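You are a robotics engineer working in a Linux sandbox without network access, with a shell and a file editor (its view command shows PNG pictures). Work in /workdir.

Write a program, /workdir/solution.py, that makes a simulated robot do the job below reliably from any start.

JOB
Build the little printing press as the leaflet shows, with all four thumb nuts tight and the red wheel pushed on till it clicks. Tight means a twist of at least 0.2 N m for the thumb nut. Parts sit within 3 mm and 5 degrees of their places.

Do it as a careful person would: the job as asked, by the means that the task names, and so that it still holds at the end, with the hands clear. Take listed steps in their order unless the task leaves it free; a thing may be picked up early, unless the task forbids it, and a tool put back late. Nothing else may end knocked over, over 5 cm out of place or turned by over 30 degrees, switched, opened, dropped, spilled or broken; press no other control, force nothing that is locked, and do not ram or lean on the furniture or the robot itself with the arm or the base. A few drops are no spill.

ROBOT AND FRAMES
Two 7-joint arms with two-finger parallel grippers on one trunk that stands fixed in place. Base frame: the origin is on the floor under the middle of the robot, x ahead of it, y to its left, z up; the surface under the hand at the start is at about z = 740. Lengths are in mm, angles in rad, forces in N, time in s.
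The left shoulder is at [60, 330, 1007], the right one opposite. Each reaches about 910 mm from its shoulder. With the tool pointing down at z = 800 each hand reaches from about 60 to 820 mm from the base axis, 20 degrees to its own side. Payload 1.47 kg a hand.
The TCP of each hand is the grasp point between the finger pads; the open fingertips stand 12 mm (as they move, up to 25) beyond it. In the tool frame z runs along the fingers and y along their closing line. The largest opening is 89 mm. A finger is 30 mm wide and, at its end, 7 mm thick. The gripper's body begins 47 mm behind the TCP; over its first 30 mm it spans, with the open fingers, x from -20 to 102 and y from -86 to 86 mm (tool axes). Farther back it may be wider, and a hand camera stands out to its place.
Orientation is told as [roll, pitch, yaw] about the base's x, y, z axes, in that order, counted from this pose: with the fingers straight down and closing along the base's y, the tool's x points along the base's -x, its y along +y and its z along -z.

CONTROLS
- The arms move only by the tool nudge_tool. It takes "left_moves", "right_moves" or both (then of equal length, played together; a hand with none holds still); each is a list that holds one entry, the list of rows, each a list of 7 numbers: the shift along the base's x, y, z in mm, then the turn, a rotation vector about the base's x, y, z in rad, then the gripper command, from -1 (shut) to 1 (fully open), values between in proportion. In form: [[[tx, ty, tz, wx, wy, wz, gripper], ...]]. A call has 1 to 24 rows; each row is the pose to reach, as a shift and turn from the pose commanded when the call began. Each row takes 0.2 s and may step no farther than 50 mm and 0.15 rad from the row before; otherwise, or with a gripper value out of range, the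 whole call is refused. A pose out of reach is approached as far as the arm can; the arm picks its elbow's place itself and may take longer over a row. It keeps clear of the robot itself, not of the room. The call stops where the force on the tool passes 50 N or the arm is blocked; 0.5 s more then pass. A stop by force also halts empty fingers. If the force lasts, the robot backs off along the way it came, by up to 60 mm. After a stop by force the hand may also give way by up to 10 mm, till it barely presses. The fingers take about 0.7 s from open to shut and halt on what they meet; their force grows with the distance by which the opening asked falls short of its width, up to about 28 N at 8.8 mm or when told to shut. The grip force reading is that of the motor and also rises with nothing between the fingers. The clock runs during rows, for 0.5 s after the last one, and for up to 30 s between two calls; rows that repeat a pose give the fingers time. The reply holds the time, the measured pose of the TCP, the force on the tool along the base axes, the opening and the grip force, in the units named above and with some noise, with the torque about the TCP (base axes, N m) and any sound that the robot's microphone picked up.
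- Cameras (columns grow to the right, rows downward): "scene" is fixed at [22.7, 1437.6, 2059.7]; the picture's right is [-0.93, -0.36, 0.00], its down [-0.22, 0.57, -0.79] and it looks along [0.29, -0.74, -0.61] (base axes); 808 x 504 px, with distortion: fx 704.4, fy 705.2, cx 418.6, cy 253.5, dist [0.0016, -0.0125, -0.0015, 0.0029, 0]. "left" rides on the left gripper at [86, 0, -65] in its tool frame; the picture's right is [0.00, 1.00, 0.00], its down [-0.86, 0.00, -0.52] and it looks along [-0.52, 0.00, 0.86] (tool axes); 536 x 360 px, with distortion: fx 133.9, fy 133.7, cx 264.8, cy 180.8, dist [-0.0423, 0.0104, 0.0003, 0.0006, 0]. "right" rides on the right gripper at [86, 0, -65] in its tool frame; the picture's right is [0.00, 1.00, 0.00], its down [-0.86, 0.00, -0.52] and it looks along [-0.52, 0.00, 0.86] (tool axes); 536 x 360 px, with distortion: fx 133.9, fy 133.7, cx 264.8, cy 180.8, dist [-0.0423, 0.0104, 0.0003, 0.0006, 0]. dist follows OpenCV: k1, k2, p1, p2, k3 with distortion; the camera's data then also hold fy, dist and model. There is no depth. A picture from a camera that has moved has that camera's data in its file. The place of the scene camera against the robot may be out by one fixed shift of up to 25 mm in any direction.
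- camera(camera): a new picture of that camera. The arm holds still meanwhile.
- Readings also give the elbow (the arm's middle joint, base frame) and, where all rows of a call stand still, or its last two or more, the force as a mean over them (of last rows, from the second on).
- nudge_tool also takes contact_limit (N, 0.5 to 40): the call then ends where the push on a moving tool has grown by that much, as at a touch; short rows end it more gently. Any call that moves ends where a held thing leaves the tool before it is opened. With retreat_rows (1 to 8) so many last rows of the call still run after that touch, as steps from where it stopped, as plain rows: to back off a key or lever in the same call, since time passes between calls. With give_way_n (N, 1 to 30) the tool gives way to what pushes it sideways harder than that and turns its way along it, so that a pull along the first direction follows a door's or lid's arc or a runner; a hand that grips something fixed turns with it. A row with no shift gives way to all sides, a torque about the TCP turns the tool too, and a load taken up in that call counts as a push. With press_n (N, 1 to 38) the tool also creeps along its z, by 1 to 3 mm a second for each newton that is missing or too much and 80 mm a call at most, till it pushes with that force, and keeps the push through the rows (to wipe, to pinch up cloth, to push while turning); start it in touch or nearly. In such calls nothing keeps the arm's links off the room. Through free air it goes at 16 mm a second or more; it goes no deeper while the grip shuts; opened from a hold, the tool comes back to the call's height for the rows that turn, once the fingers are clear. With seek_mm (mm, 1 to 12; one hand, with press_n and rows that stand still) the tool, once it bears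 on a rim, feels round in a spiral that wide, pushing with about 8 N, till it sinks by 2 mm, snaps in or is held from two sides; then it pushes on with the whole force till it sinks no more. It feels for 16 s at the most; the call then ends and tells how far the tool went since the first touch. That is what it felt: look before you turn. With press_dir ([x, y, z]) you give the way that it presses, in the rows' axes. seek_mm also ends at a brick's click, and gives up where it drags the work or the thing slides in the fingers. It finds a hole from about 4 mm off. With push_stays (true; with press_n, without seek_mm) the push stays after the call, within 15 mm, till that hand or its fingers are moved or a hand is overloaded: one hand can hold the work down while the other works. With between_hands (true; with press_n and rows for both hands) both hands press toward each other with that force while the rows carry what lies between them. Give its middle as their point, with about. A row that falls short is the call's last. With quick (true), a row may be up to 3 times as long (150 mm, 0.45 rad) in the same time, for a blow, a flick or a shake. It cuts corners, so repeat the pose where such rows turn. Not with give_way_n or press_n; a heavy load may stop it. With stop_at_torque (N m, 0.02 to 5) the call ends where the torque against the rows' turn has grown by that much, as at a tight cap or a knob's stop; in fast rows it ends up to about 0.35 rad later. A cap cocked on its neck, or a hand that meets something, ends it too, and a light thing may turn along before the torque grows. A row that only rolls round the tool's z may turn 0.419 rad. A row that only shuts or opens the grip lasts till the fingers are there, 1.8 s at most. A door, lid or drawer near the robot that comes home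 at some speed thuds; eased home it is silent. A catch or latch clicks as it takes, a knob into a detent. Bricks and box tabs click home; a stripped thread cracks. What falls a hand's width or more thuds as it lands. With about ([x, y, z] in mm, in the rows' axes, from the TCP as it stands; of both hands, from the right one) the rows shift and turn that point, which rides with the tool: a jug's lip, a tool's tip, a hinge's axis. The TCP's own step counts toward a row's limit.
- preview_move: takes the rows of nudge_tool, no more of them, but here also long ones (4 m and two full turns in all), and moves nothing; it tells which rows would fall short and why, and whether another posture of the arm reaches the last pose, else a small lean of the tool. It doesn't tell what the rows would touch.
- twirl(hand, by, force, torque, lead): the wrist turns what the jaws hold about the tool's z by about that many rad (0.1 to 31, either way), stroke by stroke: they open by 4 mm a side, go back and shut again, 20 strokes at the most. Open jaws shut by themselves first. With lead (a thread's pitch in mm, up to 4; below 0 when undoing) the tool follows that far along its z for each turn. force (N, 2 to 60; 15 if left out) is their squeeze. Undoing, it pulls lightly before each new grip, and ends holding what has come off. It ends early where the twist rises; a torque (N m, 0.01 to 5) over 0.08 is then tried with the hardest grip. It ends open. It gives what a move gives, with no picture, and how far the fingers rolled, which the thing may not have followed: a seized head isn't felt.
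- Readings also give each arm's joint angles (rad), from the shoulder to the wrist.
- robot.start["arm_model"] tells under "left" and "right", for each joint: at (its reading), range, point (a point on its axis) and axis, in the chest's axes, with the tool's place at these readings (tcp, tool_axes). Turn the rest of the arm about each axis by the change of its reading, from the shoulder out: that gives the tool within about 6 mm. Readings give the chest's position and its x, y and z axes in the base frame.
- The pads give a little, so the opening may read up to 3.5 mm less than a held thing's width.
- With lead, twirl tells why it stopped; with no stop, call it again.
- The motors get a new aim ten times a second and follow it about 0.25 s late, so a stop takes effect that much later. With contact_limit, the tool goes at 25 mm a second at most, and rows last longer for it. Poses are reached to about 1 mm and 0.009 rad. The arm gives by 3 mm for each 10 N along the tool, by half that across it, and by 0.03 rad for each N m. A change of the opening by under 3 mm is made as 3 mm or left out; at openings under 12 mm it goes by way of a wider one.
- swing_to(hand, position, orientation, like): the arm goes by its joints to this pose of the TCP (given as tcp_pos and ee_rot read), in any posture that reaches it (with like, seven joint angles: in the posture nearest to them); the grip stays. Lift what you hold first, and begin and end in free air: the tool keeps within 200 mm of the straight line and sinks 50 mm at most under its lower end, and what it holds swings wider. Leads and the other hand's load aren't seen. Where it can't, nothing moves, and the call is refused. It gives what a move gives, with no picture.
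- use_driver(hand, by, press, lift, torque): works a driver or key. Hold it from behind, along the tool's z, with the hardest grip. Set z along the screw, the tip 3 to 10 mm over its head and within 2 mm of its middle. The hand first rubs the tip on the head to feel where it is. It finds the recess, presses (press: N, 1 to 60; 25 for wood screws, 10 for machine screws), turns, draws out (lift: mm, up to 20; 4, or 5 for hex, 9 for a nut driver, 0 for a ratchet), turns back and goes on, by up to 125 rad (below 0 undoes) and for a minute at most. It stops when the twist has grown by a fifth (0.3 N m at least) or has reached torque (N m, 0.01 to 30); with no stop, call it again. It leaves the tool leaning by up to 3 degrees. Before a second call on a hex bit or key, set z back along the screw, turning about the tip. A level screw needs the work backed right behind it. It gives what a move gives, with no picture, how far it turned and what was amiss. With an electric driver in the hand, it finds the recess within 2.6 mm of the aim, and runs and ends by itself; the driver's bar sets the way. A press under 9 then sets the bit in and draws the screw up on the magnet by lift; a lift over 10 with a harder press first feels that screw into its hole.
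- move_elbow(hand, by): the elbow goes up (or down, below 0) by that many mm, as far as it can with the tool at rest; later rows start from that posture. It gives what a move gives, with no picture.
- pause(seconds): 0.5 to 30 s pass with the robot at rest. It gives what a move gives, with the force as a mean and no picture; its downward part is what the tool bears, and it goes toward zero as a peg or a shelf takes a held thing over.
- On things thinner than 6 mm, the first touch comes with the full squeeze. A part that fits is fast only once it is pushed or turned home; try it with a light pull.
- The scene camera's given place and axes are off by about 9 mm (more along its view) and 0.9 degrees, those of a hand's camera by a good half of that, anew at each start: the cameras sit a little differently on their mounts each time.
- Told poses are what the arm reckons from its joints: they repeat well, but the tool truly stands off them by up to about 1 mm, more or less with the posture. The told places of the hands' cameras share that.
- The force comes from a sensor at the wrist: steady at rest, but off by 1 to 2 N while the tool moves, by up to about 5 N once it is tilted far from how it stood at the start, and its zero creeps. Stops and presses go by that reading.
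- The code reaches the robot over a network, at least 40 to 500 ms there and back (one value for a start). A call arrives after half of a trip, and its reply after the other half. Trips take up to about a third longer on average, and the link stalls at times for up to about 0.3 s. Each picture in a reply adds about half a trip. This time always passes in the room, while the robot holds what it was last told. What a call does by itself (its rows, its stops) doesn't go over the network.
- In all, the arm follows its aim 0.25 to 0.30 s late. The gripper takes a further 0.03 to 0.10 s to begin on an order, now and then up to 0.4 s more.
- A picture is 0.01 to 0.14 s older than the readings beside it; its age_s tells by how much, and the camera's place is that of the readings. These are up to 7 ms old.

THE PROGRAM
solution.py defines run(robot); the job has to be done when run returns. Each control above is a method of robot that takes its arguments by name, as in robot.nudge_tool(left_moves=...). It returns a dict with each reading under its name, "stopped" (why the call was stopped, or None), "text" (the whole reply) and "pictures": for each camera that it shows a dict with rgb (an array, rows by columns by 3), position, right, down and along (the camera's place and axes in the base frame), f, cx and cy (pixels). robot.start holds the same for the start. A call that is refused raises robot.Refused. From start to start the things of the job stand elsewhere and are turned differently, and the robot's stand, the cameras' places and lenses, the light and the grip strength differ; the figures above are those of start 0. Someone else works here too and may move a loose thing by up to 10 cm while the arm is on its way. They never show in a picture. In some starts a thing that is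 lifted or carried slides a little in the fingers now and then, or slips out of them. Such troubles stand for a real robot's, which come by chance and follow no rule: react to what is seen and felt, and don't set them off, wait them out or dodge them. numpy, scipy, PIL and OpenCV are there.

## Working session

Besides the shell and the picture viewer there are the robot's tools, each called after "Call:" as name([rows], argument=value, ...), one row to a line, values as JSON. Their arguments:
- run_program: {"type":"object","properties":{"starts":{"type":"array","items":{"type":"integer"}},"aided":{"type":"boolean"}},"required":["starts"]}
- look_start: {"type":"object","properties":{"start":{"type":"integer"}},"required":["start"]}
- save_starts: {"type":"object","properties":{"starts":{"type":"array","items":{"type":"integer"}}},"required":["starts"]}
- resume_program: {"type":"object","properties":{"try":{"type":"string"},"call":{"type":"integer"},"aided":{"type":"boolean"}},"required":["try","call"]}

Start 0 reads:
time_s: 0.0
left_tcp_pos: [366.3, 138.8, 1108.1]
left_ee_rot: [0.0, 0.0, 0.002]
left_force: [0.0, 0.0, 0.0]
left_ft_torque: [0.0, 0.0, 0.0]
left_finger_gap: 88.7
left_gripper_force: 0.1
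left_joint angles: [0.951, -0.408, -0.304, 2.014, -0.119, 1.518, -2.463]
left_elbow: [32.0, 396.1, 1296.1]
right_tcp_pos: [411.7, -211.1, 1053.3]
right_ee_rot: [0.0, -0.002, 0.0]
right_force: [0.0, 0.0, 0.0]
right_ft_torque: [0.0, 0.0, 0.0]
right_finger_gap: 88.7
right_gripper_force: 0.0
right_joint angles: [1.382, -0.593, -0.806, 2.138, -0.419, 1.452, -2.419]
right_elbow: [72.1, -468.1, 1269.8]
chest position: [0.1, 0.1, 1006.9]
chest axes: [[1.0, 0.0004, 0.0], [-0.0004, 1.0, 0.0], [0.0, 0.0, 1.0]]
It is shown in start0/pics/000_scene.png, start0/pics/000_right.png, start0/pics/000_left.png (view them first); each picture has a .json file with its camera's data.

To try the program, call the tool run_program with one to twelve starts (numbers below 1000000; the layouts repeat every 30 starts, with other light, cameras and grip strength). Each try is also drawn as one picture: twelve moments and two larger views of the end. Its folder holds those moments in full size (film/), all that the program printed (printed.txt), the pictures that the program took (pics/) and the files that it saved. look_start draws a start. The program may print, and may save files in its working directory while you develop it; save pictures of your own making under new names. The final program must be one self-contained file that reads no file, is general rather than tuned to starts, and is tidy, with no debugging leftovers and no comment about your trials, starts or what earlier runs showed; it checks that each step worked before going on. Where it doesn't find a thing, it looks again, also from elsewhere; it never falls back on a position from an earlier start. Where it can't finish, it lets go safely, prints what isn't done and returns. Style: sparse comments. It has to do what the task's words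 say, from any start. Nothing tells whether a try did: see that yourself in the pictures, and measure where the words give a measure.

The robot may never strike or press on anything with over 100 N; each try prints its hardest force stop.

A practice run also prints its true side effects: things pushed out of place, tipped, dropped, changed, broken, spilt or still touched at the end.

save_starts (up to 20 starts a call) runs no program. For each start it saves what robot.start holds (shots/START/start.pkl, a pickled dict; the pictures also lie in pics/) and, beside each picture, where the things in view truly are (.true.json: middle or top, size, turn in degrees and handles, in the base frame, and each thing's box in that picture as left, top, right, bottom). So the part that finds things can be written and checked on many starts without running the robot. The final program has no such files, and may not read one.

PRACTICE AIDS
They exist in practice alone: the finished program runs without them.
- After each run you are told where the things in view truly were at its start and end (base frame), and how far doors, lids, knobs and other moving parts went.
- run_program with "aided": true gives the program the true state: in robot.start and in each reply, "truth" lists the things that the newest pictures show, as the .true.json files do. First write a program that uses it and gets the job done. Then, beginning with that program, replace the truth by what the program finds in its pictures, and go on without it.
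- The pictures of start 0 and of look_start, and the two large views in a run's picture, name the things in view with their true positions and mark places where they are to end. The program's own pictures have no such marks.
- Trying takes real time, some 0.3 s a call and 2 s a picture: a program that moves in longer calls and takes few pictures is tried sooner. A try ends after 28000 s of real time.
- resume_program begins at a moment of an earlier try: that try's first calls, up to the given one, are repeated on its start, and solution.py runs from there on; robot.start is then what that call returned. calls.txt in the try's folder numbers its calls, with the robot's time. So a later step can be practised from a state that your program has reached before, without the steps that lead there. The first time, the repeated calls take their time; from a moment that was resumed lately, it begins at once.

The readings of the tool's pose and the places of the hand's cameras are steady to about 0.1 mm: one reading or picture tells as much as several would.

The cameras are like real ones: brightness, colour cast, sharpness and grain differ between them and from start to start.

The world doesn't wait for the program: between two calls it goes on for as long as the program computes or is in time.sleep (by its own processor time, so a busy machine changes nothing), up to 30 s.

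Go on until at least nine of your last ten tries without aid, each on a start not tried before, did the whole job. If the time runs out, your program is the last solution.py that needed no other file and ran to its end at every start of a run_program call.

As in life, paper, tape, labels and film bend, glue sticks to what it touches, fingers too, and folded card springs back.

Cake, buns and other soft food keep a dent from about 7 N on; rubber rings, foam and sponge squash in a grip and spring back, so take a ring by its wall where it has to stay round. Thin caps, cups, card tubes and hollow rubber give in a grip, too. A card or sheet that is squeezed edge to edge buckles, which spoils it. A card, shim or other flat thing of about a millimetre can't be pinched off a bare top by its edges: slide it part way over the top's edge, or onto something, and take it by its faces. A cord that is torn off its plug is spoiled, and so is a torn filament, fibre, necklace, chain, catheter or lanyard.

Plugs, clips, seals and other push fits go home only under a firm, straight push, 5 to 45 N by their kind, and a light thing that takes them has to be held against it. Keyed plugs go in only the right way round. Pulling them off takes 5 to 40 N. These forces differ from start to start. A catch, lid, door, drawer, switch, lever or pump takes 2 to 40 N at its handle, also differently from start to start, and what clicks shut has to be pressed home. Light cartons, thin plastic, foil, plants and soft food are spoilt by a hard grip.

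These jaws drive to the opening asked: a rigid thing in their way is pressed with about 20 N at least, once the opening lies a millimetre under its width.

```bash
cd /workdir; ls -laR . | head -50; cat start0/pics/*.json; nproc; free -g; python3 -c "import cv2, scipy, numpy, sys; print(cv2.__version__, scipy.__version__, numpy.__version__, sys.version)"; pip list 2>/dev/null
```

```text
.:
total 16
drwxr-xr-x  4 agent agent 4096 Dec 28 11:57 .
drwxr-xr-x 22 root  root  4096 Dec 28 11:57 ..
drwxr-xr-x  2 agent agent 4096 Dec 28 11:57 pics
drwxr-xr-x  3 agent agent 4096 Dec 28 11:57 start0

./pics:
total 8
drwxr-xr-x 2 agent agent 4096 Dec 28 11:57 .
drwxr-xr-x 4 agent agent 4096 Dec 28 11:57 ..

./start0:
total 12
drwxr-xr-x 3 agent agent 4096 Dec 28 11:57 .
drwxr-xr-x 4 agent agent 4096 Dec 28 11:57 ..
drwxr-xr-x 2 agent agent 4096 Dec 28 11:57 pics

./start0/pics:
total 1152
drwxr-xr-x 2 agent agent   4096 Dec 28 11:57 .
drwxr-xr-x 3 agent agent   4096 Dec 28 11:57 ..
-rw-r--r-- 1 agent agent    271 Jan  1  1970 000_left.json
-rw-r--r-- 1 agent agent 280482 Jan  1  1970 000_left.png
-rw-r--r-- 1 agent agent    272 Jan  1  1970 000_right.json
-rw-r--r-- 1 agent agent 274153 Jan  1  1970 000_right.png
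-rw-r--r-- 1 agent agent    276 Jan  1  1970 000_scene.json
-rw-r--r-- 1 agent agent 601504 Jan  1  1970 000_scene.png
{"position": [279.9, 138.6, 1173.4], "right": [-0.0008, 1.0, 0.0006], "down": [0.8558, 0.0004, 0.5174], "along": [0.5174, 0.0009, -0.8558], "f": 133.9, "cx": 264.8, "cy": 180.8, "fy": 133.7, "dist": [-0.0423, 0.0104, 0.0003, 0.0006, 0], "model": "radial", "age_s": 0.053}{"position": [325.1, -211.2, 1117.3], "right": [-0.0008, 1.0, 0.0005], "down": [0.8552, 0.0005, 0.5183], "along": [0.5183, 0.0008, -0.8552], "f": 133.9, "cx": 264.8, "cy": 180.8, "fy": 133.7, "dist": [-0.0423, 0.0104, 0.0003, 0.0006, 0], "model": "radial", "age_s": 0.024}{"position": [22.7, 1437.6, 2059.7], "right": [-0.9318, -0.3629, 0.0], "down": [-0.2213, 0.5682, -0.7925], "along": [0.2876, -0.7385, -0.6098], "f": 704.4, "cx": 418.6, "cy": 253.5, "fy": 705.2, "dist": [0.0016, -0.0125, -0.0015, 0.0029, 0], "model": "radial", "age_s": 0.024}2
               total        used        free      shared  buff/cache   available
Mem:               3           0           3           0           0           3
Swap:              0           0           0
4.12.0 1.16.1 2.3.5 3.13.15 (main, Aug  5 2026, 12:25:43) [GCC 15.3.0]
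```

View /workdir/start0/pics/000_scene.png

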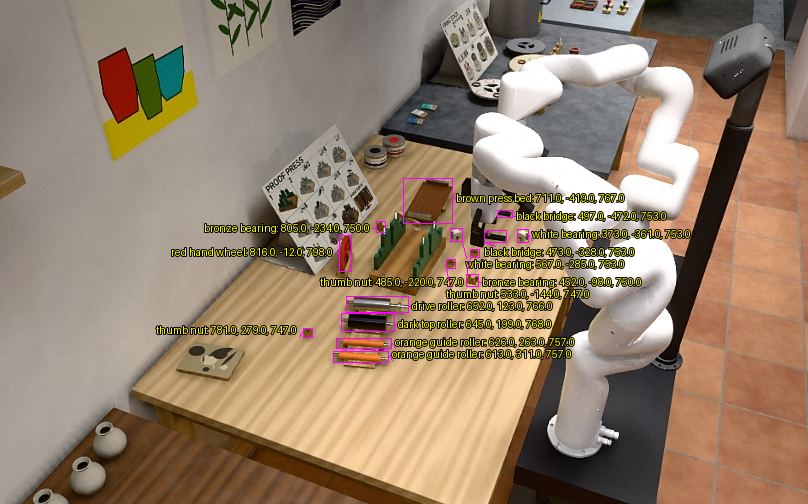

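View /workdir/start0/pics/000_right.png

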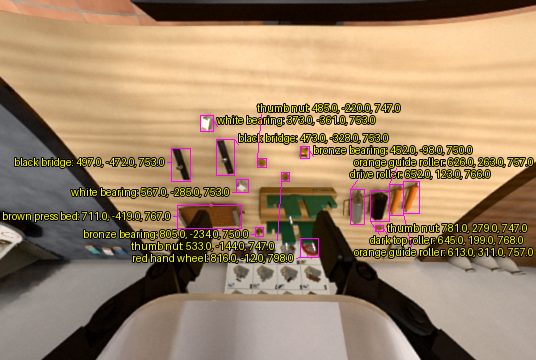

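View /workdir/start0/pics/000_left.png

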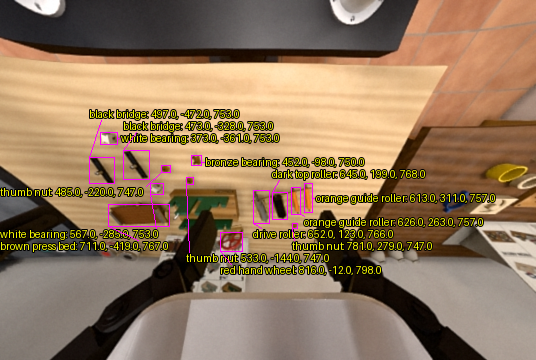

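Call:
save_starts(starts=[0,1,2,3,4,5,6,7,8,9,10,11,12,13,14,15,16,17,18,19])

```text
shots/0: start.pkl, pics/000_scene.true.json, pics/000_right.true.json, pics/000_left.true.json
shots/1: start.pkl, pics/000_scene.true.json, pics/000_right.true.json, pics/000_left.true.json
shots/2: start.pkl, pics/000_scene.true.json, pics/000_right.true.json, pics/000_left.true.json
shots/3: start.pkl, pics/000_scene.true.json, pics/000_right.true.json, pics/000_left.true.json
shots/4: start.pkl, pics/000_scene.true.json, pics/000_right.true.json, pics/000_left.true.json
shots/5: start.pkl, pics/000_scene.true.json, pics/000_right.true.json, pics/000_left.true.json
shots/6: start.pkl, pics/000_scene.true.json, pics/000_right.true.json, pics/000_left.true.json
shots/7: start.pkl, pics/000_scene.true.json, pics/000_right.true.json, pics/000_left.true.json
shots/8: start.pkl, pics/000_scene.true.json, pics/000_right.true.json, pics/000_left.true.json
shots/9: start.pkl, pics/000_scene.true.json, pics/000_right.true.json, pics/000_left.true.json
shots/10: start.pkl, pics/000_scene.true.json, pics/000_right.true.json, pics/000_left.true.json
shots/11: start.pkl, pics/000_scene.true.json, pics/000_right.true.json, pics/000_left.true.json
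shots/12: start.pkl, pics/000_scene.true.json, pics/000_right.true.json, pics/000_left.true.json
shots/13: start.pkl, pics/000_scene.true.json, pics/000_right.true.json, pics/000_left.true.json
shots/14: start.pkl, pics/000_scene.true.json, pics/000_right.true.json, pics/000_left.true.json
shots/15: start.pkl, pics/000_scene.true.json, pics/000_right.true.json, pics/000_left.true.json
shots/16: start.pkl, pics/000_scene.true.json, pics/000_right.true.json, pics/000_left.true.json
shots/17: start.pkl, pics/000_scene.true.json, pics/000_right.true.json, pics/000_left.true.json
shots/18: start.pkl, pics/000_scene.true.json, pics/000_right.true.json, pics/000_left.true.json
shots/19: start.pkl, pics/000_scene.true.json, pics/000_right.true.json, pics/000_left.true.json
```

Call:
save_starts(starts=[20,21,22,23,24,25,26,27,28,29])

```text
shots/20: start.pkl, pics/000_scene.true.json, pics/000_right.true.json, pics/000_left.true.json
shots/21: start.pkl, pics/000_scene.true.json, pics/000_right.true.json, pics/000_left.true.json
shots/22: start.pkl, pics/000_scene.true.json, pics/000_right.true.json, pics/000_left.true.json
shots/23: start.pkl, pics/000_scene.true.json, pics/000_right.true.json, pics/000_left.true.json
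shots/24: start.pkl, pics/000_scene.true.json, pics/000_right.true.json, pics/000_left.true.json
shots/25: start.pkl, pics/000_scene.true.json, pics/000_right.true.json, pics/000_left.true.json
shots/26: start.pkl, pics/000_scene.true.json, pics/000_right.true.json, pics/000_left.true.json
shots/27: start.pkl, pics/000_scene.true.json, pics/000_right.true.json, pics/000_left.true.json
shots/28: start.pkl, pics/000_scene.true.json, pics/000_right.true.json, pics/000_left.true.json
shots/29: start.pkl, pics/000_scene.true.json, pics/000_right.true.json, pics/000_left.true.json
```

```bash
cd /workdir; ls -R shots/0; cat shots/0/pics/000_scene.true.json; echo; python3 -c "
import pickle
s=pickle.load(open('shots/0/start.pkl','rb'))
for k,v in s.items():
    if k=='pictures':
        for c,p in v.items(): print(c,{a:(b if a!='rgb' else b.shape) for a,b in p.items()})
    else: print(k,repr(v))
"
```

```text
shots/0:
pics
start.pkl

shots/0/pics:
000_left.json
000_left.png
000_left.true.json
000_right.json
000_right.png
000_right.true.json
000_scene.json
000_scene.png
000_scene.true.json
{"time_s": 0.0, "things": [{"name": "bronze bearing", "centre": [452.0, -98.0, 750.0], "size": [30.0, 19.0, 20.0], "yaw": 0.0, "tilt": 0, "foot_top_z": [740.0, 760.0], "box": [466, 274, 478, 286]}, {"name": "white bearing", "centre": [373.0, -361.0, 753.0], "size": [30.0, 19.0, 26.0], "yaw": -21.0, "tilt": 0, "foot_top_z": [740.0, 766.0], "box": [517, 229, 528, 242]}, {"name": "black bridge", "centre": [473.0, -328.0, 753.0], "size": [108.0, 20.0, 26.0], "yaw": -170.0, "tilt": 0, "foot_top_z": [740.0, 766.0], "box": [484, 230, 506, 242]}, {"name": "bronze bearing", "centre": [805.0, -234.0, 750.0], "size": [30.0, 19.0, 20.0], "yaw": -43.0, "tilt": 0, "foot_top_z": [740.0, 760.0], "box": [376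, 221, 385, 232]}, {"name": "white bearing", "centre": [567.0, -285.0, 753.0], "size": [30.0, 19.0, 26.0], "yaw": 48.0, "tilt": 0, "foot_top_z": [740.0, 766.0], "box": [450, 228, 462, 241]}, {"name": "black bridge", "centre": [497.0, -472.0, 753.0], "size": [108.0, 20.0, 26.0], "yaw": -180.0, "tilt": 0, "foot_top_z": [740.0, 766.0], "box": [497, 210, 512, 217]}, {"name": "drive roller", "centre": [652.0, 123.0, 766.0], "size": [36.0, 36.0, 170.0], "yaw": -74.0, "tilt": 90, "foot_top_z": [748.0, 784.0], "box": [346, 296, 408, 312]}, {"name": "dark top roller", "centre": [645.0, 199.0, 768.0], "size": [40.0, 40.0, 142.0], "yaw": -74.0, "tilt": 90, "foot_top_z": [748.0, 788.0], "box": [341, 313, 394, 331]}, {"name": "orange guide roller", "centre": [626.0, 263.0, 757.0], "size": [18.0, 18.0, 142.0], "yaw": -74.0, "tilt": 90, "foot_top_z": [748.0, 766.0], "box": [336, 338, 391, 348]}, {"name": "orange guide roller", "centre": [613.0, 311.0, 757.0], "size": [18.0, 18.0, 142.0], "yaw": -74.0, "tilt": 90, "foot_top_z": [748.0, 766.0], "box": [333, 351, 388, 362]}, {"name": "brown press bed", "centre": [711.0, -419.0, 767.0], "size": [220.0, 106.0, 22.0], "yaw": -85.0, "tilt": 0, "foot_top_z": [756.0, 778.0], "box": [403, 178, 452, 223]}, {"name": "thumb nut", "centre": [485.0, -220.0, 747.0], "size": [25.0, 25.0, 15.0], "yaw": 1.0, "tilt": 0, "foot_top_z": [740.0, 755.0], "box": [470, 249, 479, 257]}, {"name": "thumb nut", "centre": [533.0, -144.0, 747.0], "size": [25.0, 25.0, 15.0], "yaw": 125.0, "tilt": 0, "foot_top_z": [740.0, 755.0], "box": [446, 259, 455, 268]}, {"name": "thumb nut", "centre": [781.0, 279.0, 747.0], "size": [25.0, 25.0, 15.0], "yaw": -135.0, "tilt": 0, "foot_top_z": [740.0, 755.0], "box": [303, 328, 312, 337]}, {"name": "red hand wheel", "centre": [816.0,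 -12.0, 798.0], "size": [105.0, 104.0, 22.0], "yaw": -76.0, "tilt": 90, "foot_top_z": [746.0, 850.0], "box": [339, 235, 351, 271]}]}
stopped None
text 'time_s: 0.0\nleft_tcp_pos: [366.3, 138.8, 1108.1]\nleft_ee_rot: [0.0, 0.0, 0.002]\nleft_force: [0.0, 0.0, 0.0]\nleft_ft_torque: [0.0, 0.0, 0.0]\nleft_finger_gap: 88.7\nleft_gripper_force: 0.1\nleft_joint angles: [0.951, -0.408, -0.304, 2.014, -0.119, 1.518, -2.463]\nleft_elbow: [32.0, 396.1, 1296.1]\nright_tcp_pos: [411.7, -211.1, 1053.3]\nright_ee_rot: [0.0, -0.002, 0.0]\nright_force: [0.0, 0.0, 0.0]\nright_ft_torque: [0.0, 0.0, 0.0]\nright_finger_gap: 88.7\nright_gripper_force: 0.0\nright_joint angles: [1.382, -0.593, -0.806, 2.138, -0.419, 1.452, -2.419]\nright_elbow: [72.1, -468.1, 1269.8]\nchest position: [0.1, 0.1, 1006.9]\nchest axes: [[1.0, 0.0004, 0.0], [-0.0004, 1.0, 0.0], [0.0, 0.0, 1.0]]'
time_s 0.0
left_tcp_pos [366.3, 138.8, 1108.1]
left_ee_rot [0.0, 0.0, 0.002]
left_force [0.0, 0.0, 0.0]
left_ft_torque [0.0, 0.0, 0.0]
left_finger_gap 88.7
left_gripper_force 0.1
left_joint angles [0.951, -0.408, -0.304, 2.014, -0.119, 1.518, -2.463]
left_elbow [32.0, 396.1, 1296.1]
right_tcp_pos [411.7, -211.1, 1053.3]
right_ee_rot [0.0, -0.002, 0.0]
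right_force [0.0, 0.0, 0.0]
right_ft_torque [0.0, 0.0, 0.0]
right_finger_gap 88.7
right_gripper_force 0.0
right_joint angles [1.382, -0.593, -0.806, 2.138, -0.419, 1.452, -2.419]
right_elbow [72.1, -468.1, 1269.8]
chest position [0.1, 0.1, 1006.9]
chest axes [[1.0, 0.0004, 0.0], [-0.0004, 1.0, 0.0], [0.0, 0.0, 1.0]]
scene {'position': array([  22.7, 1437.6, 2059.7]), 'right': array([-0.9318, -0.3629,  0.    ]), 'down': array([-0.2213,  0.5682, -0.7925]), 'along': array([ 0.2876, -0.7385, -0.6098]), 'f': 704.4, 'cx': 418.6, 'cy': 253.5, 'fy': 705.2, 'dist': array([ 0.0016, -0.0125, -0.0015,  0.0029,  0.    ]), 'model': 'radial', 'age_s': 0.024, 'rgb': (504, 808, 3)}
right {'position': array([ 325.1, -211.2, 1117.3]), 'right': array([-8.e-04,  1.e+00,  5.e-04]), 'down': array([8.552e-01, 5.000e-04, 5.183e-01]), 'along': array([ 5.183e-01,  8.000e-04, -8.552e-01]), 'f': 133.9, 'cx': 264.8, 'cy': 180.8, 'fy': 133.7, 'dist': array([-0.0423,  0.0104,  0.0003,  0.0006,  0.    ]), 'model': 'radial', 'age_s': 0.024, 'rgb': (360, 536, 3)}
left {'position': array([ 279.9,  138.6, 1173.4]), 'right': array([-8.e-04,  1.e+00,  6.e-04]), 'down': array([8.558e-01, 4.000e-04, 5.174e-01]), 'along': array([ 0.5174,  0.0009, -0.8558]), 'f': 133.9, 'cx': 264.8, 'cy': 180.8, 'fy': 133.7, 'dist': array([-0.0423,  0.0104,  0.0003,  0.0006,  0.    ]), 'model': 'radial', 'age_s': 0.053, 'rgb': (360, 536, 3)}
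arm_model {'left': {'at': [0.95208, -0.40806, -0.30299, 2.01428, -0.11938, 1.51913, -2.46231], 'range': [[-3.05433, 3.05433], [-2.02458, 2.05949], [-3.05433, 3.05433], [-0.05236, 3.15905], [-3.05433, 3.05433], [-1.65806, 3.10669], [-3.05433, 3.05433]], 'point': [[60.0, 330.0, 0.0], [60.0, 330.0, 0.0], [-7.4, 424.7, 268.9], [32.0, 396.3, 288.8], [307.1, 186.3, 348.0], [307.1, 186.3, 348.0], [366.3, 138.6, 251.0]], 'axis': [[0.0, 0.0, -1.0], [0.8146, 0.58, 0.0], [0.2302, -0.3233, -0.9179], [0.6186, 0.7767, -0.1184], [-0.7773, 0.627, 0.0517], [0.6278, 0.7784, 0.0005], [-0.0003, -0.0004, 1.0]], 'slides': [False, False, False, False, False, False, False], 'tcp': [366.3, 138.6, 101.2], 'tool_axes': [[-1.0, -0.0005, -0.0003], [-0.0005, 1.0, 0.0004], [0.0003, 0.0004, -1.0]]}, 'right': {'at': [1.3823, -0.59376, -0.80582, 2.13716, -0.41905, 1.45176, -2.41938], 'range': [[-3.05433, 3.05433], [-2.02458, 2.05949], [-3.05433, 3.05433], [-0.05236, 3.15905], [-3.05433, 3.05433], [-1.65806, 3.10669], [-3.05433, 3.05433]], 'point': [[60.0, -330.0, 0.0], [60.0, -330.0, 0.0], [29.3, -491.0, 242.8], [72.1, -468.5, 263.2], [354.4, -261.7, 293.2], [354.4, -261.7, 293.2], [411.5, -211.4, 196.2]], 'axis': [[0.0, 0.0, 1.0], [-0.9823, 0.1873, 0.0], [-0.1048, -0.5496, 0.8288], [-0.5683, 0.717, 0.4036], [0.7449, 0.6567, -0.1178], [-0.6614, 0.7501, -0.0006], [0.0011, 0.0002, -1.0]], 'slides': [False, False, False, False, False, False, False], 'tcp': [411.6, -211.4, 46.4], 'tool_axes': [[-1.0, -0.0004, -0.0011], [-0.0004, 1.0, 0.0002], [0.0011, 0.0002, -1.0]]}}
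```

```bash
cd /workdir; python3 -c "
import json,pickle
for s in range(30):
    th={}
    for c in ['scene','left','right']:
        for t in json.load(open(f'shots/{s}/pics/000_{c}.true.json'))['things']:
            th[(t['name'],tuple(t['centre']))]=t
    st=pickle.load(open(f'shots/{s}/start.pkl','rb'))
    print('---',s,st['left_tcp_pos'],st['right_tcp_pos'],st['pictures']['scene']['position'],st['pictures']['scene']['f'],st['pictures']['left']['f'],st['pictures']['left']['rgb'].shape, st['chest position'])
    if s<6:
      for k in sorted(th):
        t=th[k]; print('  ',t['name'],t['centre'],t['size'],t['yaw'],t['tilt'],t['foot_top_z'], {a:b for a,b in t.items() if a not in ('name','centre','size','yaw','tilt','foot_top_z','box')})
"
python3 -c "
from PIL import Image
im=Image.open('/workdir/shots/0/pics/000_scene.png').crop((240,110,560,390)).resize((1600,1400),Image.LANCZOS); im.save('/workdir/pics/a.png')
"
```

```text
--- 0 [366.3, 138.8, 1108.1] [411.7, -211.1, 1053.3] [  22.7 1437.6 2059.7] 704.4 133.9 (360, 536, 3) [0.1, 0.1, 1006.9]
   black bridge [473.0, -328.0, 753.0] [108.0, 20.0, 26.0] -170.0 0 [740.0, 766.0] {}
   black bridge [497.0, -472.0, 753.0] [108.0, 20.0, 26.0] -180.0 0 [740.0, 766.0] {}
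   bronze bearing [452.0, -98.0, 750.0] [30.0, 19.0, 20.0] 0.0 0 [740.0, 760.0] {}
   bronze bearing [805.0, -234.0, 750.0] [30.0, 19.0, 20.0] -43.0 0 [740.0, 760.0] {}
   brown press bed [711.0, -419.0, 767.0] [220.0, 106.0, 22.0] -85.0 0 [756.0, 778.0] {}
   dark top roller [645.0, 199.0, 768.0] [40.0, 40.0, 142.0] -74.0 90 [748.0, 788.0] {}
   drive roller [652.0, 123.0, 766.0] [36.0, 36.0, 170.0] -74.0 90 [748.0, 784.0] {}
   orange guide roller [613.0, 311.0, 757.0] [18.0, 18.0, 142.0] -74.0 90 [748.0, 766.0] {}
   orange guide roller [626.0, 263.0, 757.0] [18.0, 18.0, 142.0] -74.0 90 [748.0, 766.0] {}
   red hand wheel [816.0, -12.0, 798.0] [105.0, 104.0, 22.0] -76.0 90 [746.0, 850.0] {}
   thumb nut [485.0, -220.0, 747.0] [25.0, 25.0, 15.0] 1.0 0 [740.0, 755.0] {}
   thumb nut [533.0, -144.0, 747.0] [25.0, 25.0, 15.0] 125.0 0 [740.0, 755.0] {}
   thumb nut [781.0, 279.0, 747.0] [25.0, 25.0, 15.0] -135.0 0 [740.0, 755.0] {}
   white bearing [373.0, -361.0, 753.0] [30.0, 19.0, 26.0] -21.0 0 [740.0, 766.0] {}
   white bearing [567.0, -285.0, 753.0] [30.0, 19.0, 26.0] 48.0 0 [740.0, 766.0] {}
--- 1 [435.7, 156.7, 1057.1] [417.2, -199.1, 1053.6] [  -7.   -28.2 1470.5] 391.4 133.9 (360, 536, 3) [-0.0, 0.0, 1007.1]
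   black bridge [392.0, -324.0, 753.0] [108.0, 20.0, 26.0] -103.0 0 [740.0, 766.0] {}
   black bridge [436.0, -523.0, 753.0] [108.0, 20.0, 26.0] -34.0 0 [740.0, 766.0] {}
   bronze bearing [447.0, -208.0, 750.0] [30.0, 19.0, 20.0] 69.0 0 [740.0, 760.0] {}
   bronze bearing [765.0, -335.0, 750.0] [30.0, 19.0, 20.0] 96.0 0 [740.0, 760.0] {}
   brown press bed [747.0, -503.0, 767.0] [220.0, 106.0, 22.0] -82.0 0 [756.0, 778.0] {}
   dark top roller [669.0, 126.0, 768.0] [40.0, 40.0, 142.0] -97.0 90 [748.0, 788.0] {}
   drive roller [645.0, 53.0, 766.0] [36.0, 36.0, 170.0] -97.0 90 [748.0, 784.0] {}
   orange guide roller [677.0, 192.0, 757.0] [18.0, 18.0, 142.0] -97.0 90 [748.0, 766.0] {}
   orange guide roller [684.0, 242.0, 757.0] [18.0, 18.0, 142.0] -97.0 90 [748.0, 766.0] {}
   red hand wheel [805.0, 56.0, 798.0] [105.0, 104.0, 22.0] -67.0 90 [746.0, 850.0] {}
   roller rest [670.0, 141.0, 748.0] [250.0, 80.0, 16.0] -97.0 0 [740.0, 756.0] {}
   thumb nut [408.0, 107.0, 747.0] [25.0, 25.0, 15.0] 10.0 0 [740.0, 755.0] {}
   thumb nut [466.0, 255.0, 747.0] [25.0, 25.0, 15.0] -16.0 0 [740.0, 755.0] {}
   thumb nut [518.0, -133.0, 747.0] [25.0, 25.0, 15.0] -49.0 0 [740.0, 755.0] {}
   white bearing [517.0, -457.0, 753.0] [30.0, 19.0, 26.0] -74.0 0 [740.0, 766.0] {}
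   white bearing [791.0, -156.0, 753.0] [30.0, 19.0, 26.0] -148.0 0 [740.0, 766.0] {}
--- 2 [385.5, 66.2, 1143.6] [343.1, -188.8, 1138.2] [  -8.5  -29.1 1469.2] 379.7 133.9 (360, 536, 3) [-0.0, -0.2, 1007.0]
   black bridge [428.0, -290.0, 753.0] [108.0, 20.0, 26.0] 1.0 0 [740.0, 766.0] {}
   black bridge [504.0, -560.0, 753.0] [108.0, 20.0, 26.0] -43.0 0 [740.0, 766.0] {}
   bronze bearing [375.0, -375.0, 750.0] [30.0, 19.0, 20.0] 70.0 0 [740.0, 760.0] {}
   bronze bearing [514.0, -191.0, 750.0] [30.0, 19.0, 20.0] -131.0 0 [740.0, 760.0] {}
   brown press bed [730.0, -489.0, 767.0] [220.0, 106.0, 22.0] -85.0 0 [756.0, 778.0] {}
   dark top roller [693.0, 92.0, 768.0] [40.0, 40.0, 142.0] -95.0 90 [748.0, 788.0] {}
   drive roller [673.0, 19.0, 766.0] [36.0, 36.0, 170.0] -95.0 90 [748.0, 784.0] {}
   orange guide roller [698.0, 159.0, 757.0] [18.0, 18.0, 142.0] -95.0 90 [748.0, 766.0] {}
   orange guide roller [702.0, 209.0, 757.0] [18.0, 18.0, 142.0] -95.0 90 [748.0, 766.0] {}
   red hand wheel [804.0, -29.0, 798.0] [105.0, 104.0, 22.0] -93.0 90 [746.0, 850.0] {}
   thumb nut [387.0, -14.0, 747.0] [25.0, 25.0, 15.0] 138.0 0 [740.0, 755.0] {}
   thumb nut [434.0, 203.0, 747.0] [25.0, 25.0, 15.0] 80.0 0 [740.0, 755.0] {}
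   thumb nut [449.0, 110.0, 747.0] [25.0, 25.0, 15.0] -174.0 0 [740.0, 755.0] {}
   thumb nut [482.0, -115.0, 747.0] [25.0, 25.0, 15.0] 118.0 0 [740.0, 755.0] {}
   white bearing [515.0, -470.0, 753.0] [30.0, 19.0, 26.0] 98.0 0 [740.0, 766.0] {}
   white bearing [798.0, -296.0, 753.0] [30.0, 19.0, 26.0] 67.0 0 [740.0, 766.0] {}
--- 3 [343.0, 189.2, 1114.3] [372.8, -121.2, 1128.7] [-390.7 1897.8 2316.6] 704.4 133.9 (360, 536, 3) [-0.1, 0.1, 1007.0]
   black bridge [459.0, -202.0, 753.0] [108.0, 20.0, 26.0] 136.0 0 [740.0, 766.0] {}
   black bridge [537.0, -475.0, 753.0] [108.0, 20.0, 26.0] -96.0 0 [740.0, 766.0] {}
   bronze bearing [400.0, -35.0, 750.0] [30.0, 19.0, 20.0] 135.0 0 [740.0, 760.0] {}
   bronze bearing [542.0, -218.0, 750.0] [30.0, 19.0, 20.0] -16.0 0 [740.0, 760.0] {}
   brown press bed [692.0, -329.0, 765.0] [220.0, 106.0, 22.0] -168.0 12 [740.0, 791.0] {}
   dark top roller [675.0, 185.0, 768.0] [40.0, 40.0, 142.0] -96.0 90 [748.0, 788.0] {}
   drive roller [653.0, 111.0, 766.0] [36.0, 36.0, 170.0] -96.0 90 [748.0, 784.0] {}
   orange guide roller [682.0, 251.0, 757.0] [18.0, 18.0, 142.0] -96.0 90 [748.0, 766.0] {}
   orange guide roller [687.0, 301.0, 757.0] [18.0, 18.0, 142.0] -96.0 90 [748.0, 766.0] {}
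   red hand wheel [813.0, 112.0, 798.0] [105.0, 104.0, 22.0] -72.0 90 [746.0, 850.0] {}
   thumb nut [449.0, -114.0, 747.0] [25.0, 25.0, 15.0] 141.0 0 [740.0, 755.0] {}
   thumb nut [475.0, 109.0, 747.0] [25.0, 25.0, 15.0] 60.0 0 [740.0, 755.0] {}
   thumb nut [484.0, 28.0, 747.0] [25.0, 25.0, 15.0] 85.0 0 [740.0, 755.0] {}
   thumb nut [786.0, -109.0, 747.0] [25.0, 25.0, 15.0] 160.0 0 [740.0, 755.0] {}
   white bearing [345.0, -299.0, 753.0] [30.0, 19.0, 26.0] 137.0 0 [740.0, 766.0] {}
   white bearing [533.0, -322.0, 753.0] [30.0, 19.0, 26.0] 101.0 0 [740.0, 766.0] {}
--- 4 [480.3, 351.6, 1057.0] [372.1, -121.8, 1072.4] [-942.  1672.6 1548.8] 704.4 133.9 (360, 536, 3) [0.2, -0.1, 1006.9]
   black bridge [432.0, -318.0, 753.0] [108.0, 20.0, 26.0] 94.0 0 [740.0, 766.0] {}
   black bridge [591.0, -201.0, 753.0] [108.0, 20.0, 26.0] -92.0 0 [740.0, 766.0] {}
   bronze bearing [414.0, -6.0, 750.0] [30.0, 19.0, 20.0] -87.0 0 [740.0, 760.0] {}
   bronze bearing [460.0, -34.0, 750.0] [30.0, 19.0, 20.0] -63.0 0 [740.0, 760.0] {}
   brown press bed [728.0, -261.0, 767.0] [220.0, 106.0, 22.0] -89.0 0 [756.0, 778.0] {}
   dark top roller [640.0, 262.0, 768.0] [40.0, 40.0, 142.0] -75.0 90 [748.0, 788.0] {}
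   drive roller [646.0, 185.0, 766.0] [36.0, 36.0, 170.0] -75.0 90 [748.0, 784.0] {}
   orange guide roller [609.0, 374.0, 757.0] [18.0, 18.0, 142.0] -75.0 90 [748.0, 766.0] {}
   orange guide roller [622.0, 326.0, 757.0] [18.0, 18.0, 142.0] -75.0 90 [748.0, 766.0] {}
   red hand wheel [794.0, 80.0, 798.0] [105.0, 104.0, 22.0] -93.0 90 [746.0, 850.0] {}
   roller rest [636.0, 276.0, 748.0] [250.0, 80.0, 16.0] -75.0 0 [740.0, 756.0] {}
   thumb nut [446.0, 199.0, 747.0] [25.0, 25.0, 15.0] 48.0 0 [740.0, 755.0] {}
   thumb nut [502.0, 248.0, 747.0] [25.0, 25.0, 15.0] 60.0 0 [740.0, 755.0] {}
   thumb nut [519.0, 55.0, 747.0] [25.0, 25.0, 15.0] -87.0 0 [740.0, 755.0] {}
   thumb nut [783.0, 424.0, 747.0] [25.0, 25.0, 15.0] 155.0 0 [740.0, 755.0] {}
   white bearing [539.0, -257.0, 753.0] [30.0, 19.0, 26.0] -122.0 0 [740.0, 766.0] {}
--- 5 [380.1, 92.5, 1134.7] [354.5, -167.1, 1120.3] [-8.0000e-01 -9.4000e+00  1.4736e+03] 375.5 133.9 (360, 536, 3) [-0.0, -0.0, 1006.8]
   black bridge [602.0, -369.0, 753.0] [108.0, 20.0, 26.0] -116.0 0 [740.0, 766.0] {}
   black bridge [668.0, -622.0, 753.0] [108.0, 20.0, 26.0] 124.0 0 [740.0, 766.0] {}
   bronze bearing [446.0, -203.0, 750.0] [30.0, 19.0, 20.0] -134.0 0 [740.0, 760.0] {}
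   bronze bearing [512.0, -288.0, 750.0] [30.0, 19.0, 20.0] -3.0 0 [740.0, 760.0] {}
   brown press bed [747.0, -423.0, 767.0] [220.0, 106.0, 22.0] -104.0 0 [756.0, 778.0] {}
   dark top roller [674.0, 138.0, 768.0] [40.0, 40.0, 142.0] -105.0 90 [748.0, 788.0] {}
   drive roller [642.0, 69.0, 766.0] [36.0, 36.0, 170.0] -105.0 90 [748.0, 784.0] {}
   orange guide roller [692.0, 203.0, 757.0] [18.0, 18.0, 142.0] -105.0 90 [748.0, 766.0] {}
   orange guide roller [705.0, 251.0, 757.0] [18.0, 18.0, 142.0] -105.0 90 [748.0, 766.0] {}
   red hand wheel [833.0, 67.0, 798.0] [105.0, 104.0, 22.0] -80.0 90 [746.0, 850.0] {}
   thumb nut [414.0, -60.0, 747.0] [25.0, 25.0, 15.0] -4.0 0 [740.0, 755.0] {}
   thumb nut [483.0, 119.0, 747.0] [25.0, 25.0, 15.0] 42.0 0 [740.0, 755.0] {}
   thumb nut [524.0, -193.0, 747.0] [25.0, 25.0, 15.0] 84.0 0 [740.0, 755.0] {}
   white bearing [445.0, -476.0, 753.0] [30.0, 19.0, 26.0] -100.0 0 [740.0, 766.0] {}
   white bearing [502.0, -462.0, 753.0] [30.0, 19.0, 26.0] -20.0 0 [740.0, 766.0] {}
--- 6 [374.0, 116.2, 1150.6] [362.7, -289.5, 1123.4] [ -10.2  -38.9 1471.2] 445.3 133.9 (360, 536, 3) [0.1, 0.2, 1007.1]
--- 7 [363.5, 146.6, 1086.8] [355.2, -164.2, 1144.3] [-1.3000e+00 -3.5000e+00  1.4726e+03] 406.9 133.9 (360, 536, 3) [0.2, 0.0, 1006.8]
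--- 8 [354.5, 164.7, 1107.1] [365.5, -141.2, 1092.7] [  -4.4  -21.7 1471.7] 369.6 133.9 (360, 536, 3) [0.1, -0.1, 1007.0]
--- 9 [405.2, 224.5, 1089.7] [364.4, -143.2, 1117.4] [-170.5 1283.7 1725.4] 704.4 133.9 (360, 536, 3) [0.2, -0.0, 1007.2]
--- 10 [372.4, 121.3, 1142.5] [361.7, -149.4, 1107.5] [-327.  1510.7 1568.9] 704.4 133.9 (360, 536, 3) [0.1, -0.0, 1007.1]
--- 11 [405.0, 224.6, 1070.5] [370.0, -128.2, 1104.7] [  -6.8  -20.9 1468.6] 432.6 133.9 (360, 536, 3) [-0.1, 0.1, 1007.0]
--- 12 [368.9, 131.7, 1115.5] [367.4, -134.6, 1136.0] [ -56.9 1371.5 2250.4] 704.4 133.9 (360, 536, 3) [0.1, -0.1, 1006.8]
--- 13 [365.5, 140.9, 1128.0] [369.7, -129.8, 1075.9] [-1.3000e+00  5.5000e+00  1.4725e+03] 420.2 133.9 (360, 536, 3) [-0.0, -0.1, 1007.0]
--- 14 [416.8, 201.7, 1063.8] [379.7, -95.1, 1083.4] [  -1.6   -6.3 1472.3] 445.5 133.9 (360, 536, 3) [-0.0, -0.1, 1007.0]
--- 15 [406.2, 221.1, 1076.0] [377.2, -104.9, 1065.0] [-1.1000e+00 -1.3800e+01  1.4738e+03] 378.2 133.9 (360, 536, 3) [0.0, -0.0, 1007.1]
--- 16 [423.5, 325.9, 1048.8] [383.5, -80.5, 1121.2] [-339.8 1738.6 1761.8] 704.4 133.9 (360, 536, 3) [-0.1, -0.0, 1006.9]
--- 17 [427.2, 247.9, 1100.6] [382.6, -85.3, 1119.5] [-2.2000e+00  2.0000e-01  1.4714e+03] 399.5 133.9 (360, 536, 3) [0.0, 0.1, 1007.0]
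--- 18 [346.9, 181.7, 1140.2] [367.4, -133.0, 1120.0] [-5.0000e-01 -9.0000e-01  1.4735e+03] 447.9 133.9 (360, 536, 3) [0.1, 0.2, 1006.9]
--- 19 [370.5, 124.6, 1146.8] [368.0, -132.7, 1087.8] [   2.3   -6.7 1477.3] 378.7 133.9 (360, 536, 3) [0.1, 0.1, 1007.0]
--- 20 [429.5, 172.9, 1059.9] [431.2, -168.7, 1051.4] [ 323.7  736.8 1567.3] 698.1 133.9 (360, 536, 3) [-0.0, 0.1, 1007.1]
--- 21 [378.9, 100.7, 1067.5] [359.9, -154.1, 1139.0] [  -2.3  -16.2 1472.8] 385.5 133.9 (360, 536, 3) [0.0, 0.1, 1006.9]
--- 22 [386.6, 254.6, 1107.2] [370.5, -127.1, 1107.0] [  -3.3    8.8 1470.6] 449.5 133.9 (360, 536, 3) [-0.1, -0.2, 1007.0]
--- 23 [373.0, 121.3, 1110.1] [361.3, -150.7, 1112.8] [ 261.2  835.  1474.9] 630.8 133.9 (360, 536, 3) [-0.2, -0.0, 1006.8]
--- 24 [378.4, 100.2, 1118.7] [367.1, -135.9, 1124.2] [  -6.4  -17.5 1468.4] 415.5 133.9 (360, 536, 3) [0.1, -0.1, 1007.1]
--- 25 [399.0, 234.6, 1097.6] [379.6, -96.1, 1079.9] [   8.4   -9.5 1486.6] 406.4 133.9 (360, 536, 3) [-0.0, 0.1, 1007.1]
--- 26 [375.8, 112.0, 1073.5] [395.8, -239.4, 1071.3] [ 108.3 1031.1 1681.3] 704.4 133.9 (360, 536, 3) [0.2, -0.1, 1007.1]
--- 27 [358.6, 157.2, 1109.1] [423.4, -187.2, 1046.9] [-3346.9    70.1  2123.7] 704.4 133.9 (360, 536, 3) [0.1, 0.0, 1007.0]
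--- 28 [371.5, 123.6, 1106.7] [360.3, -289.7, 1096.0] [  -1.7  -12.8 1473. ] 374.9 133.9 (360, 536, 3) [-0.0, 0.0, 1007.0]
--- 29 [414.2, 206.5, 1071.8] [354.8, -165.5, 1104.6] [  -2.4  -11.2 1471.9] 420.3 133.9 (360, 536, 3) [0.1, 0.1, 1006.9]
```

View /workdir/pics/a.png

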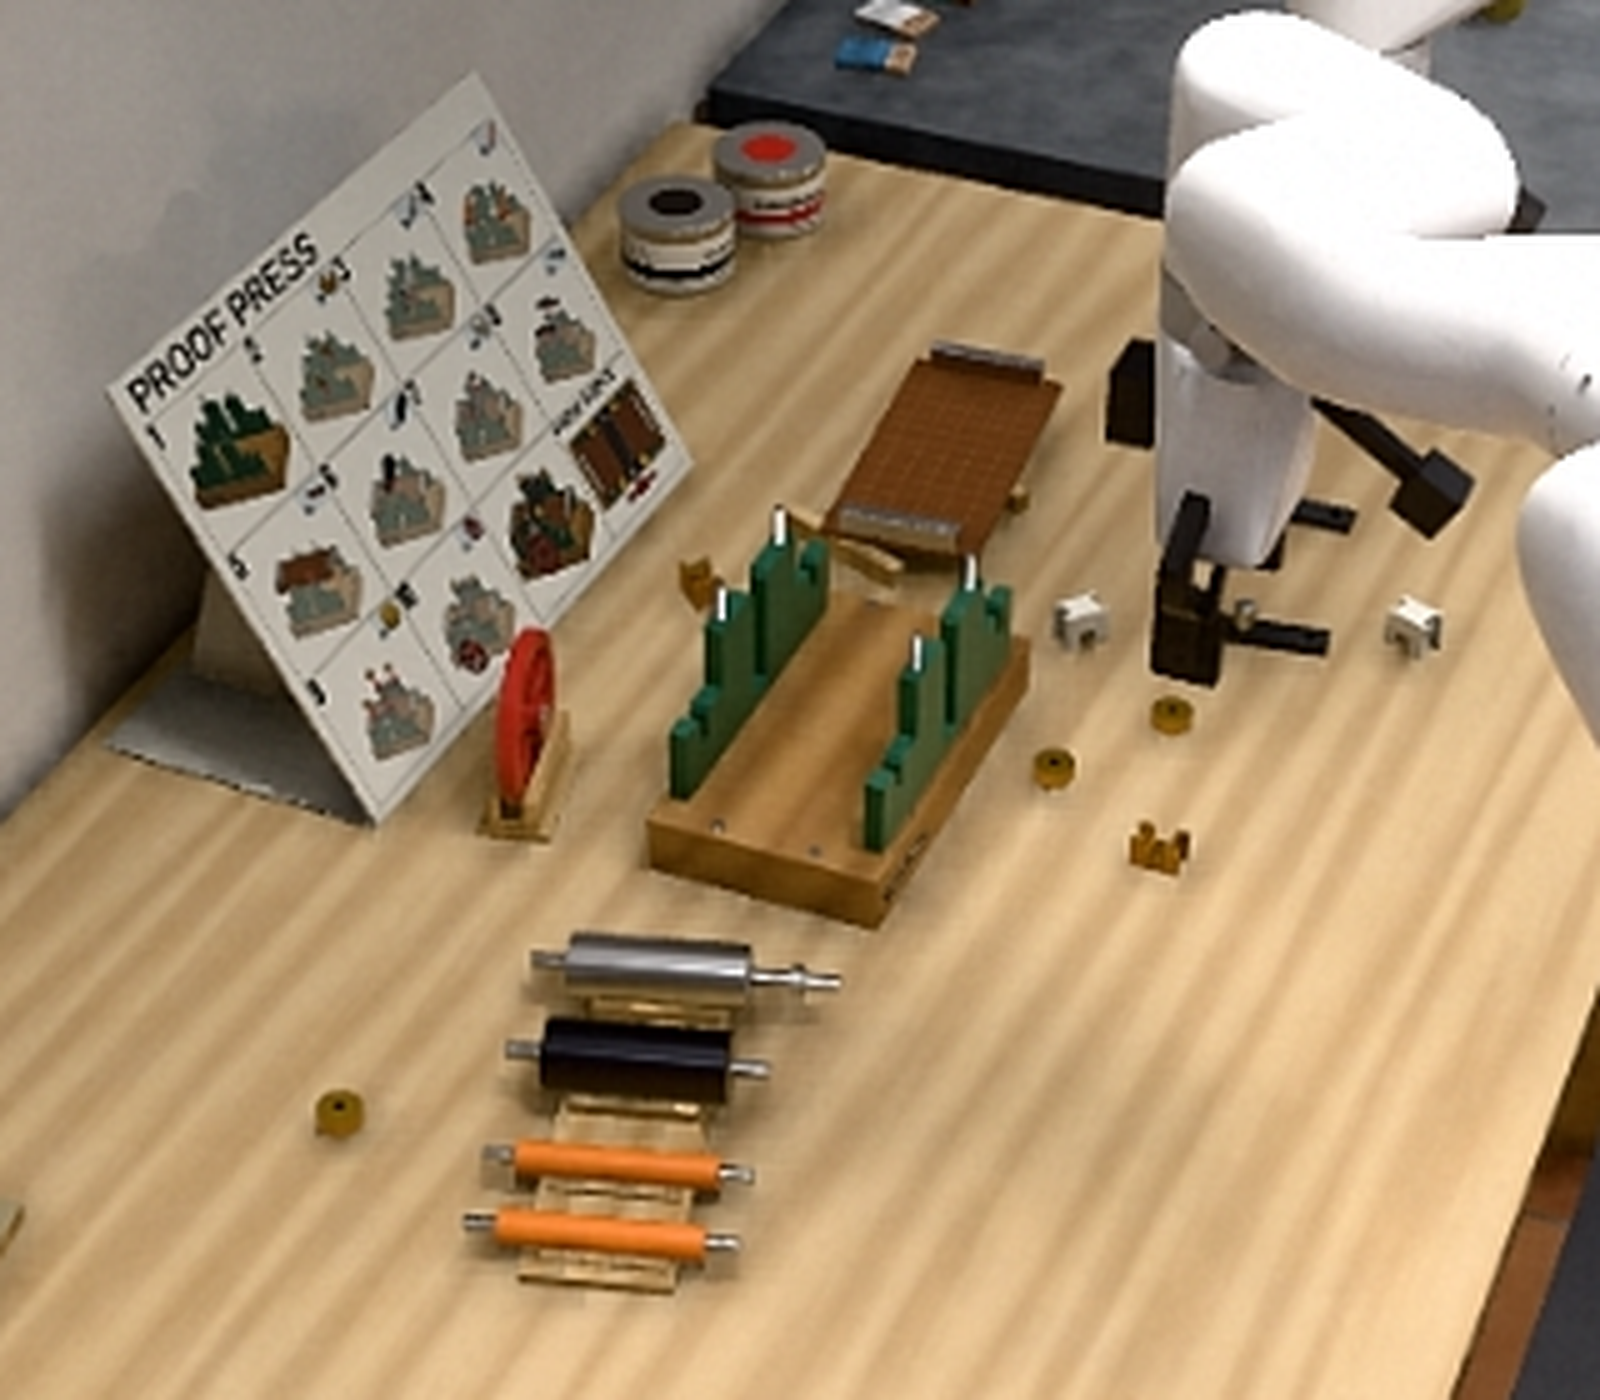

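```bash
cd /workdir; python3 -c "
from PIL import Image
ims=[Image.open(f'shots/{s}/pics/000_scene.png') for s in (1,2,6,20,23,18)]
print([i.size for i in ims])
W=Image.new('RGB',(808*2,504*3))
for k,i in enumerate(ims): W.paste(i,((k%2)*808,(k//2)*504))
W.save('pics/a.png')
"
```

```text
[(808, 504), (808, 504), (808, 504), (808, 504), (808, 504), (808, 504)]
```

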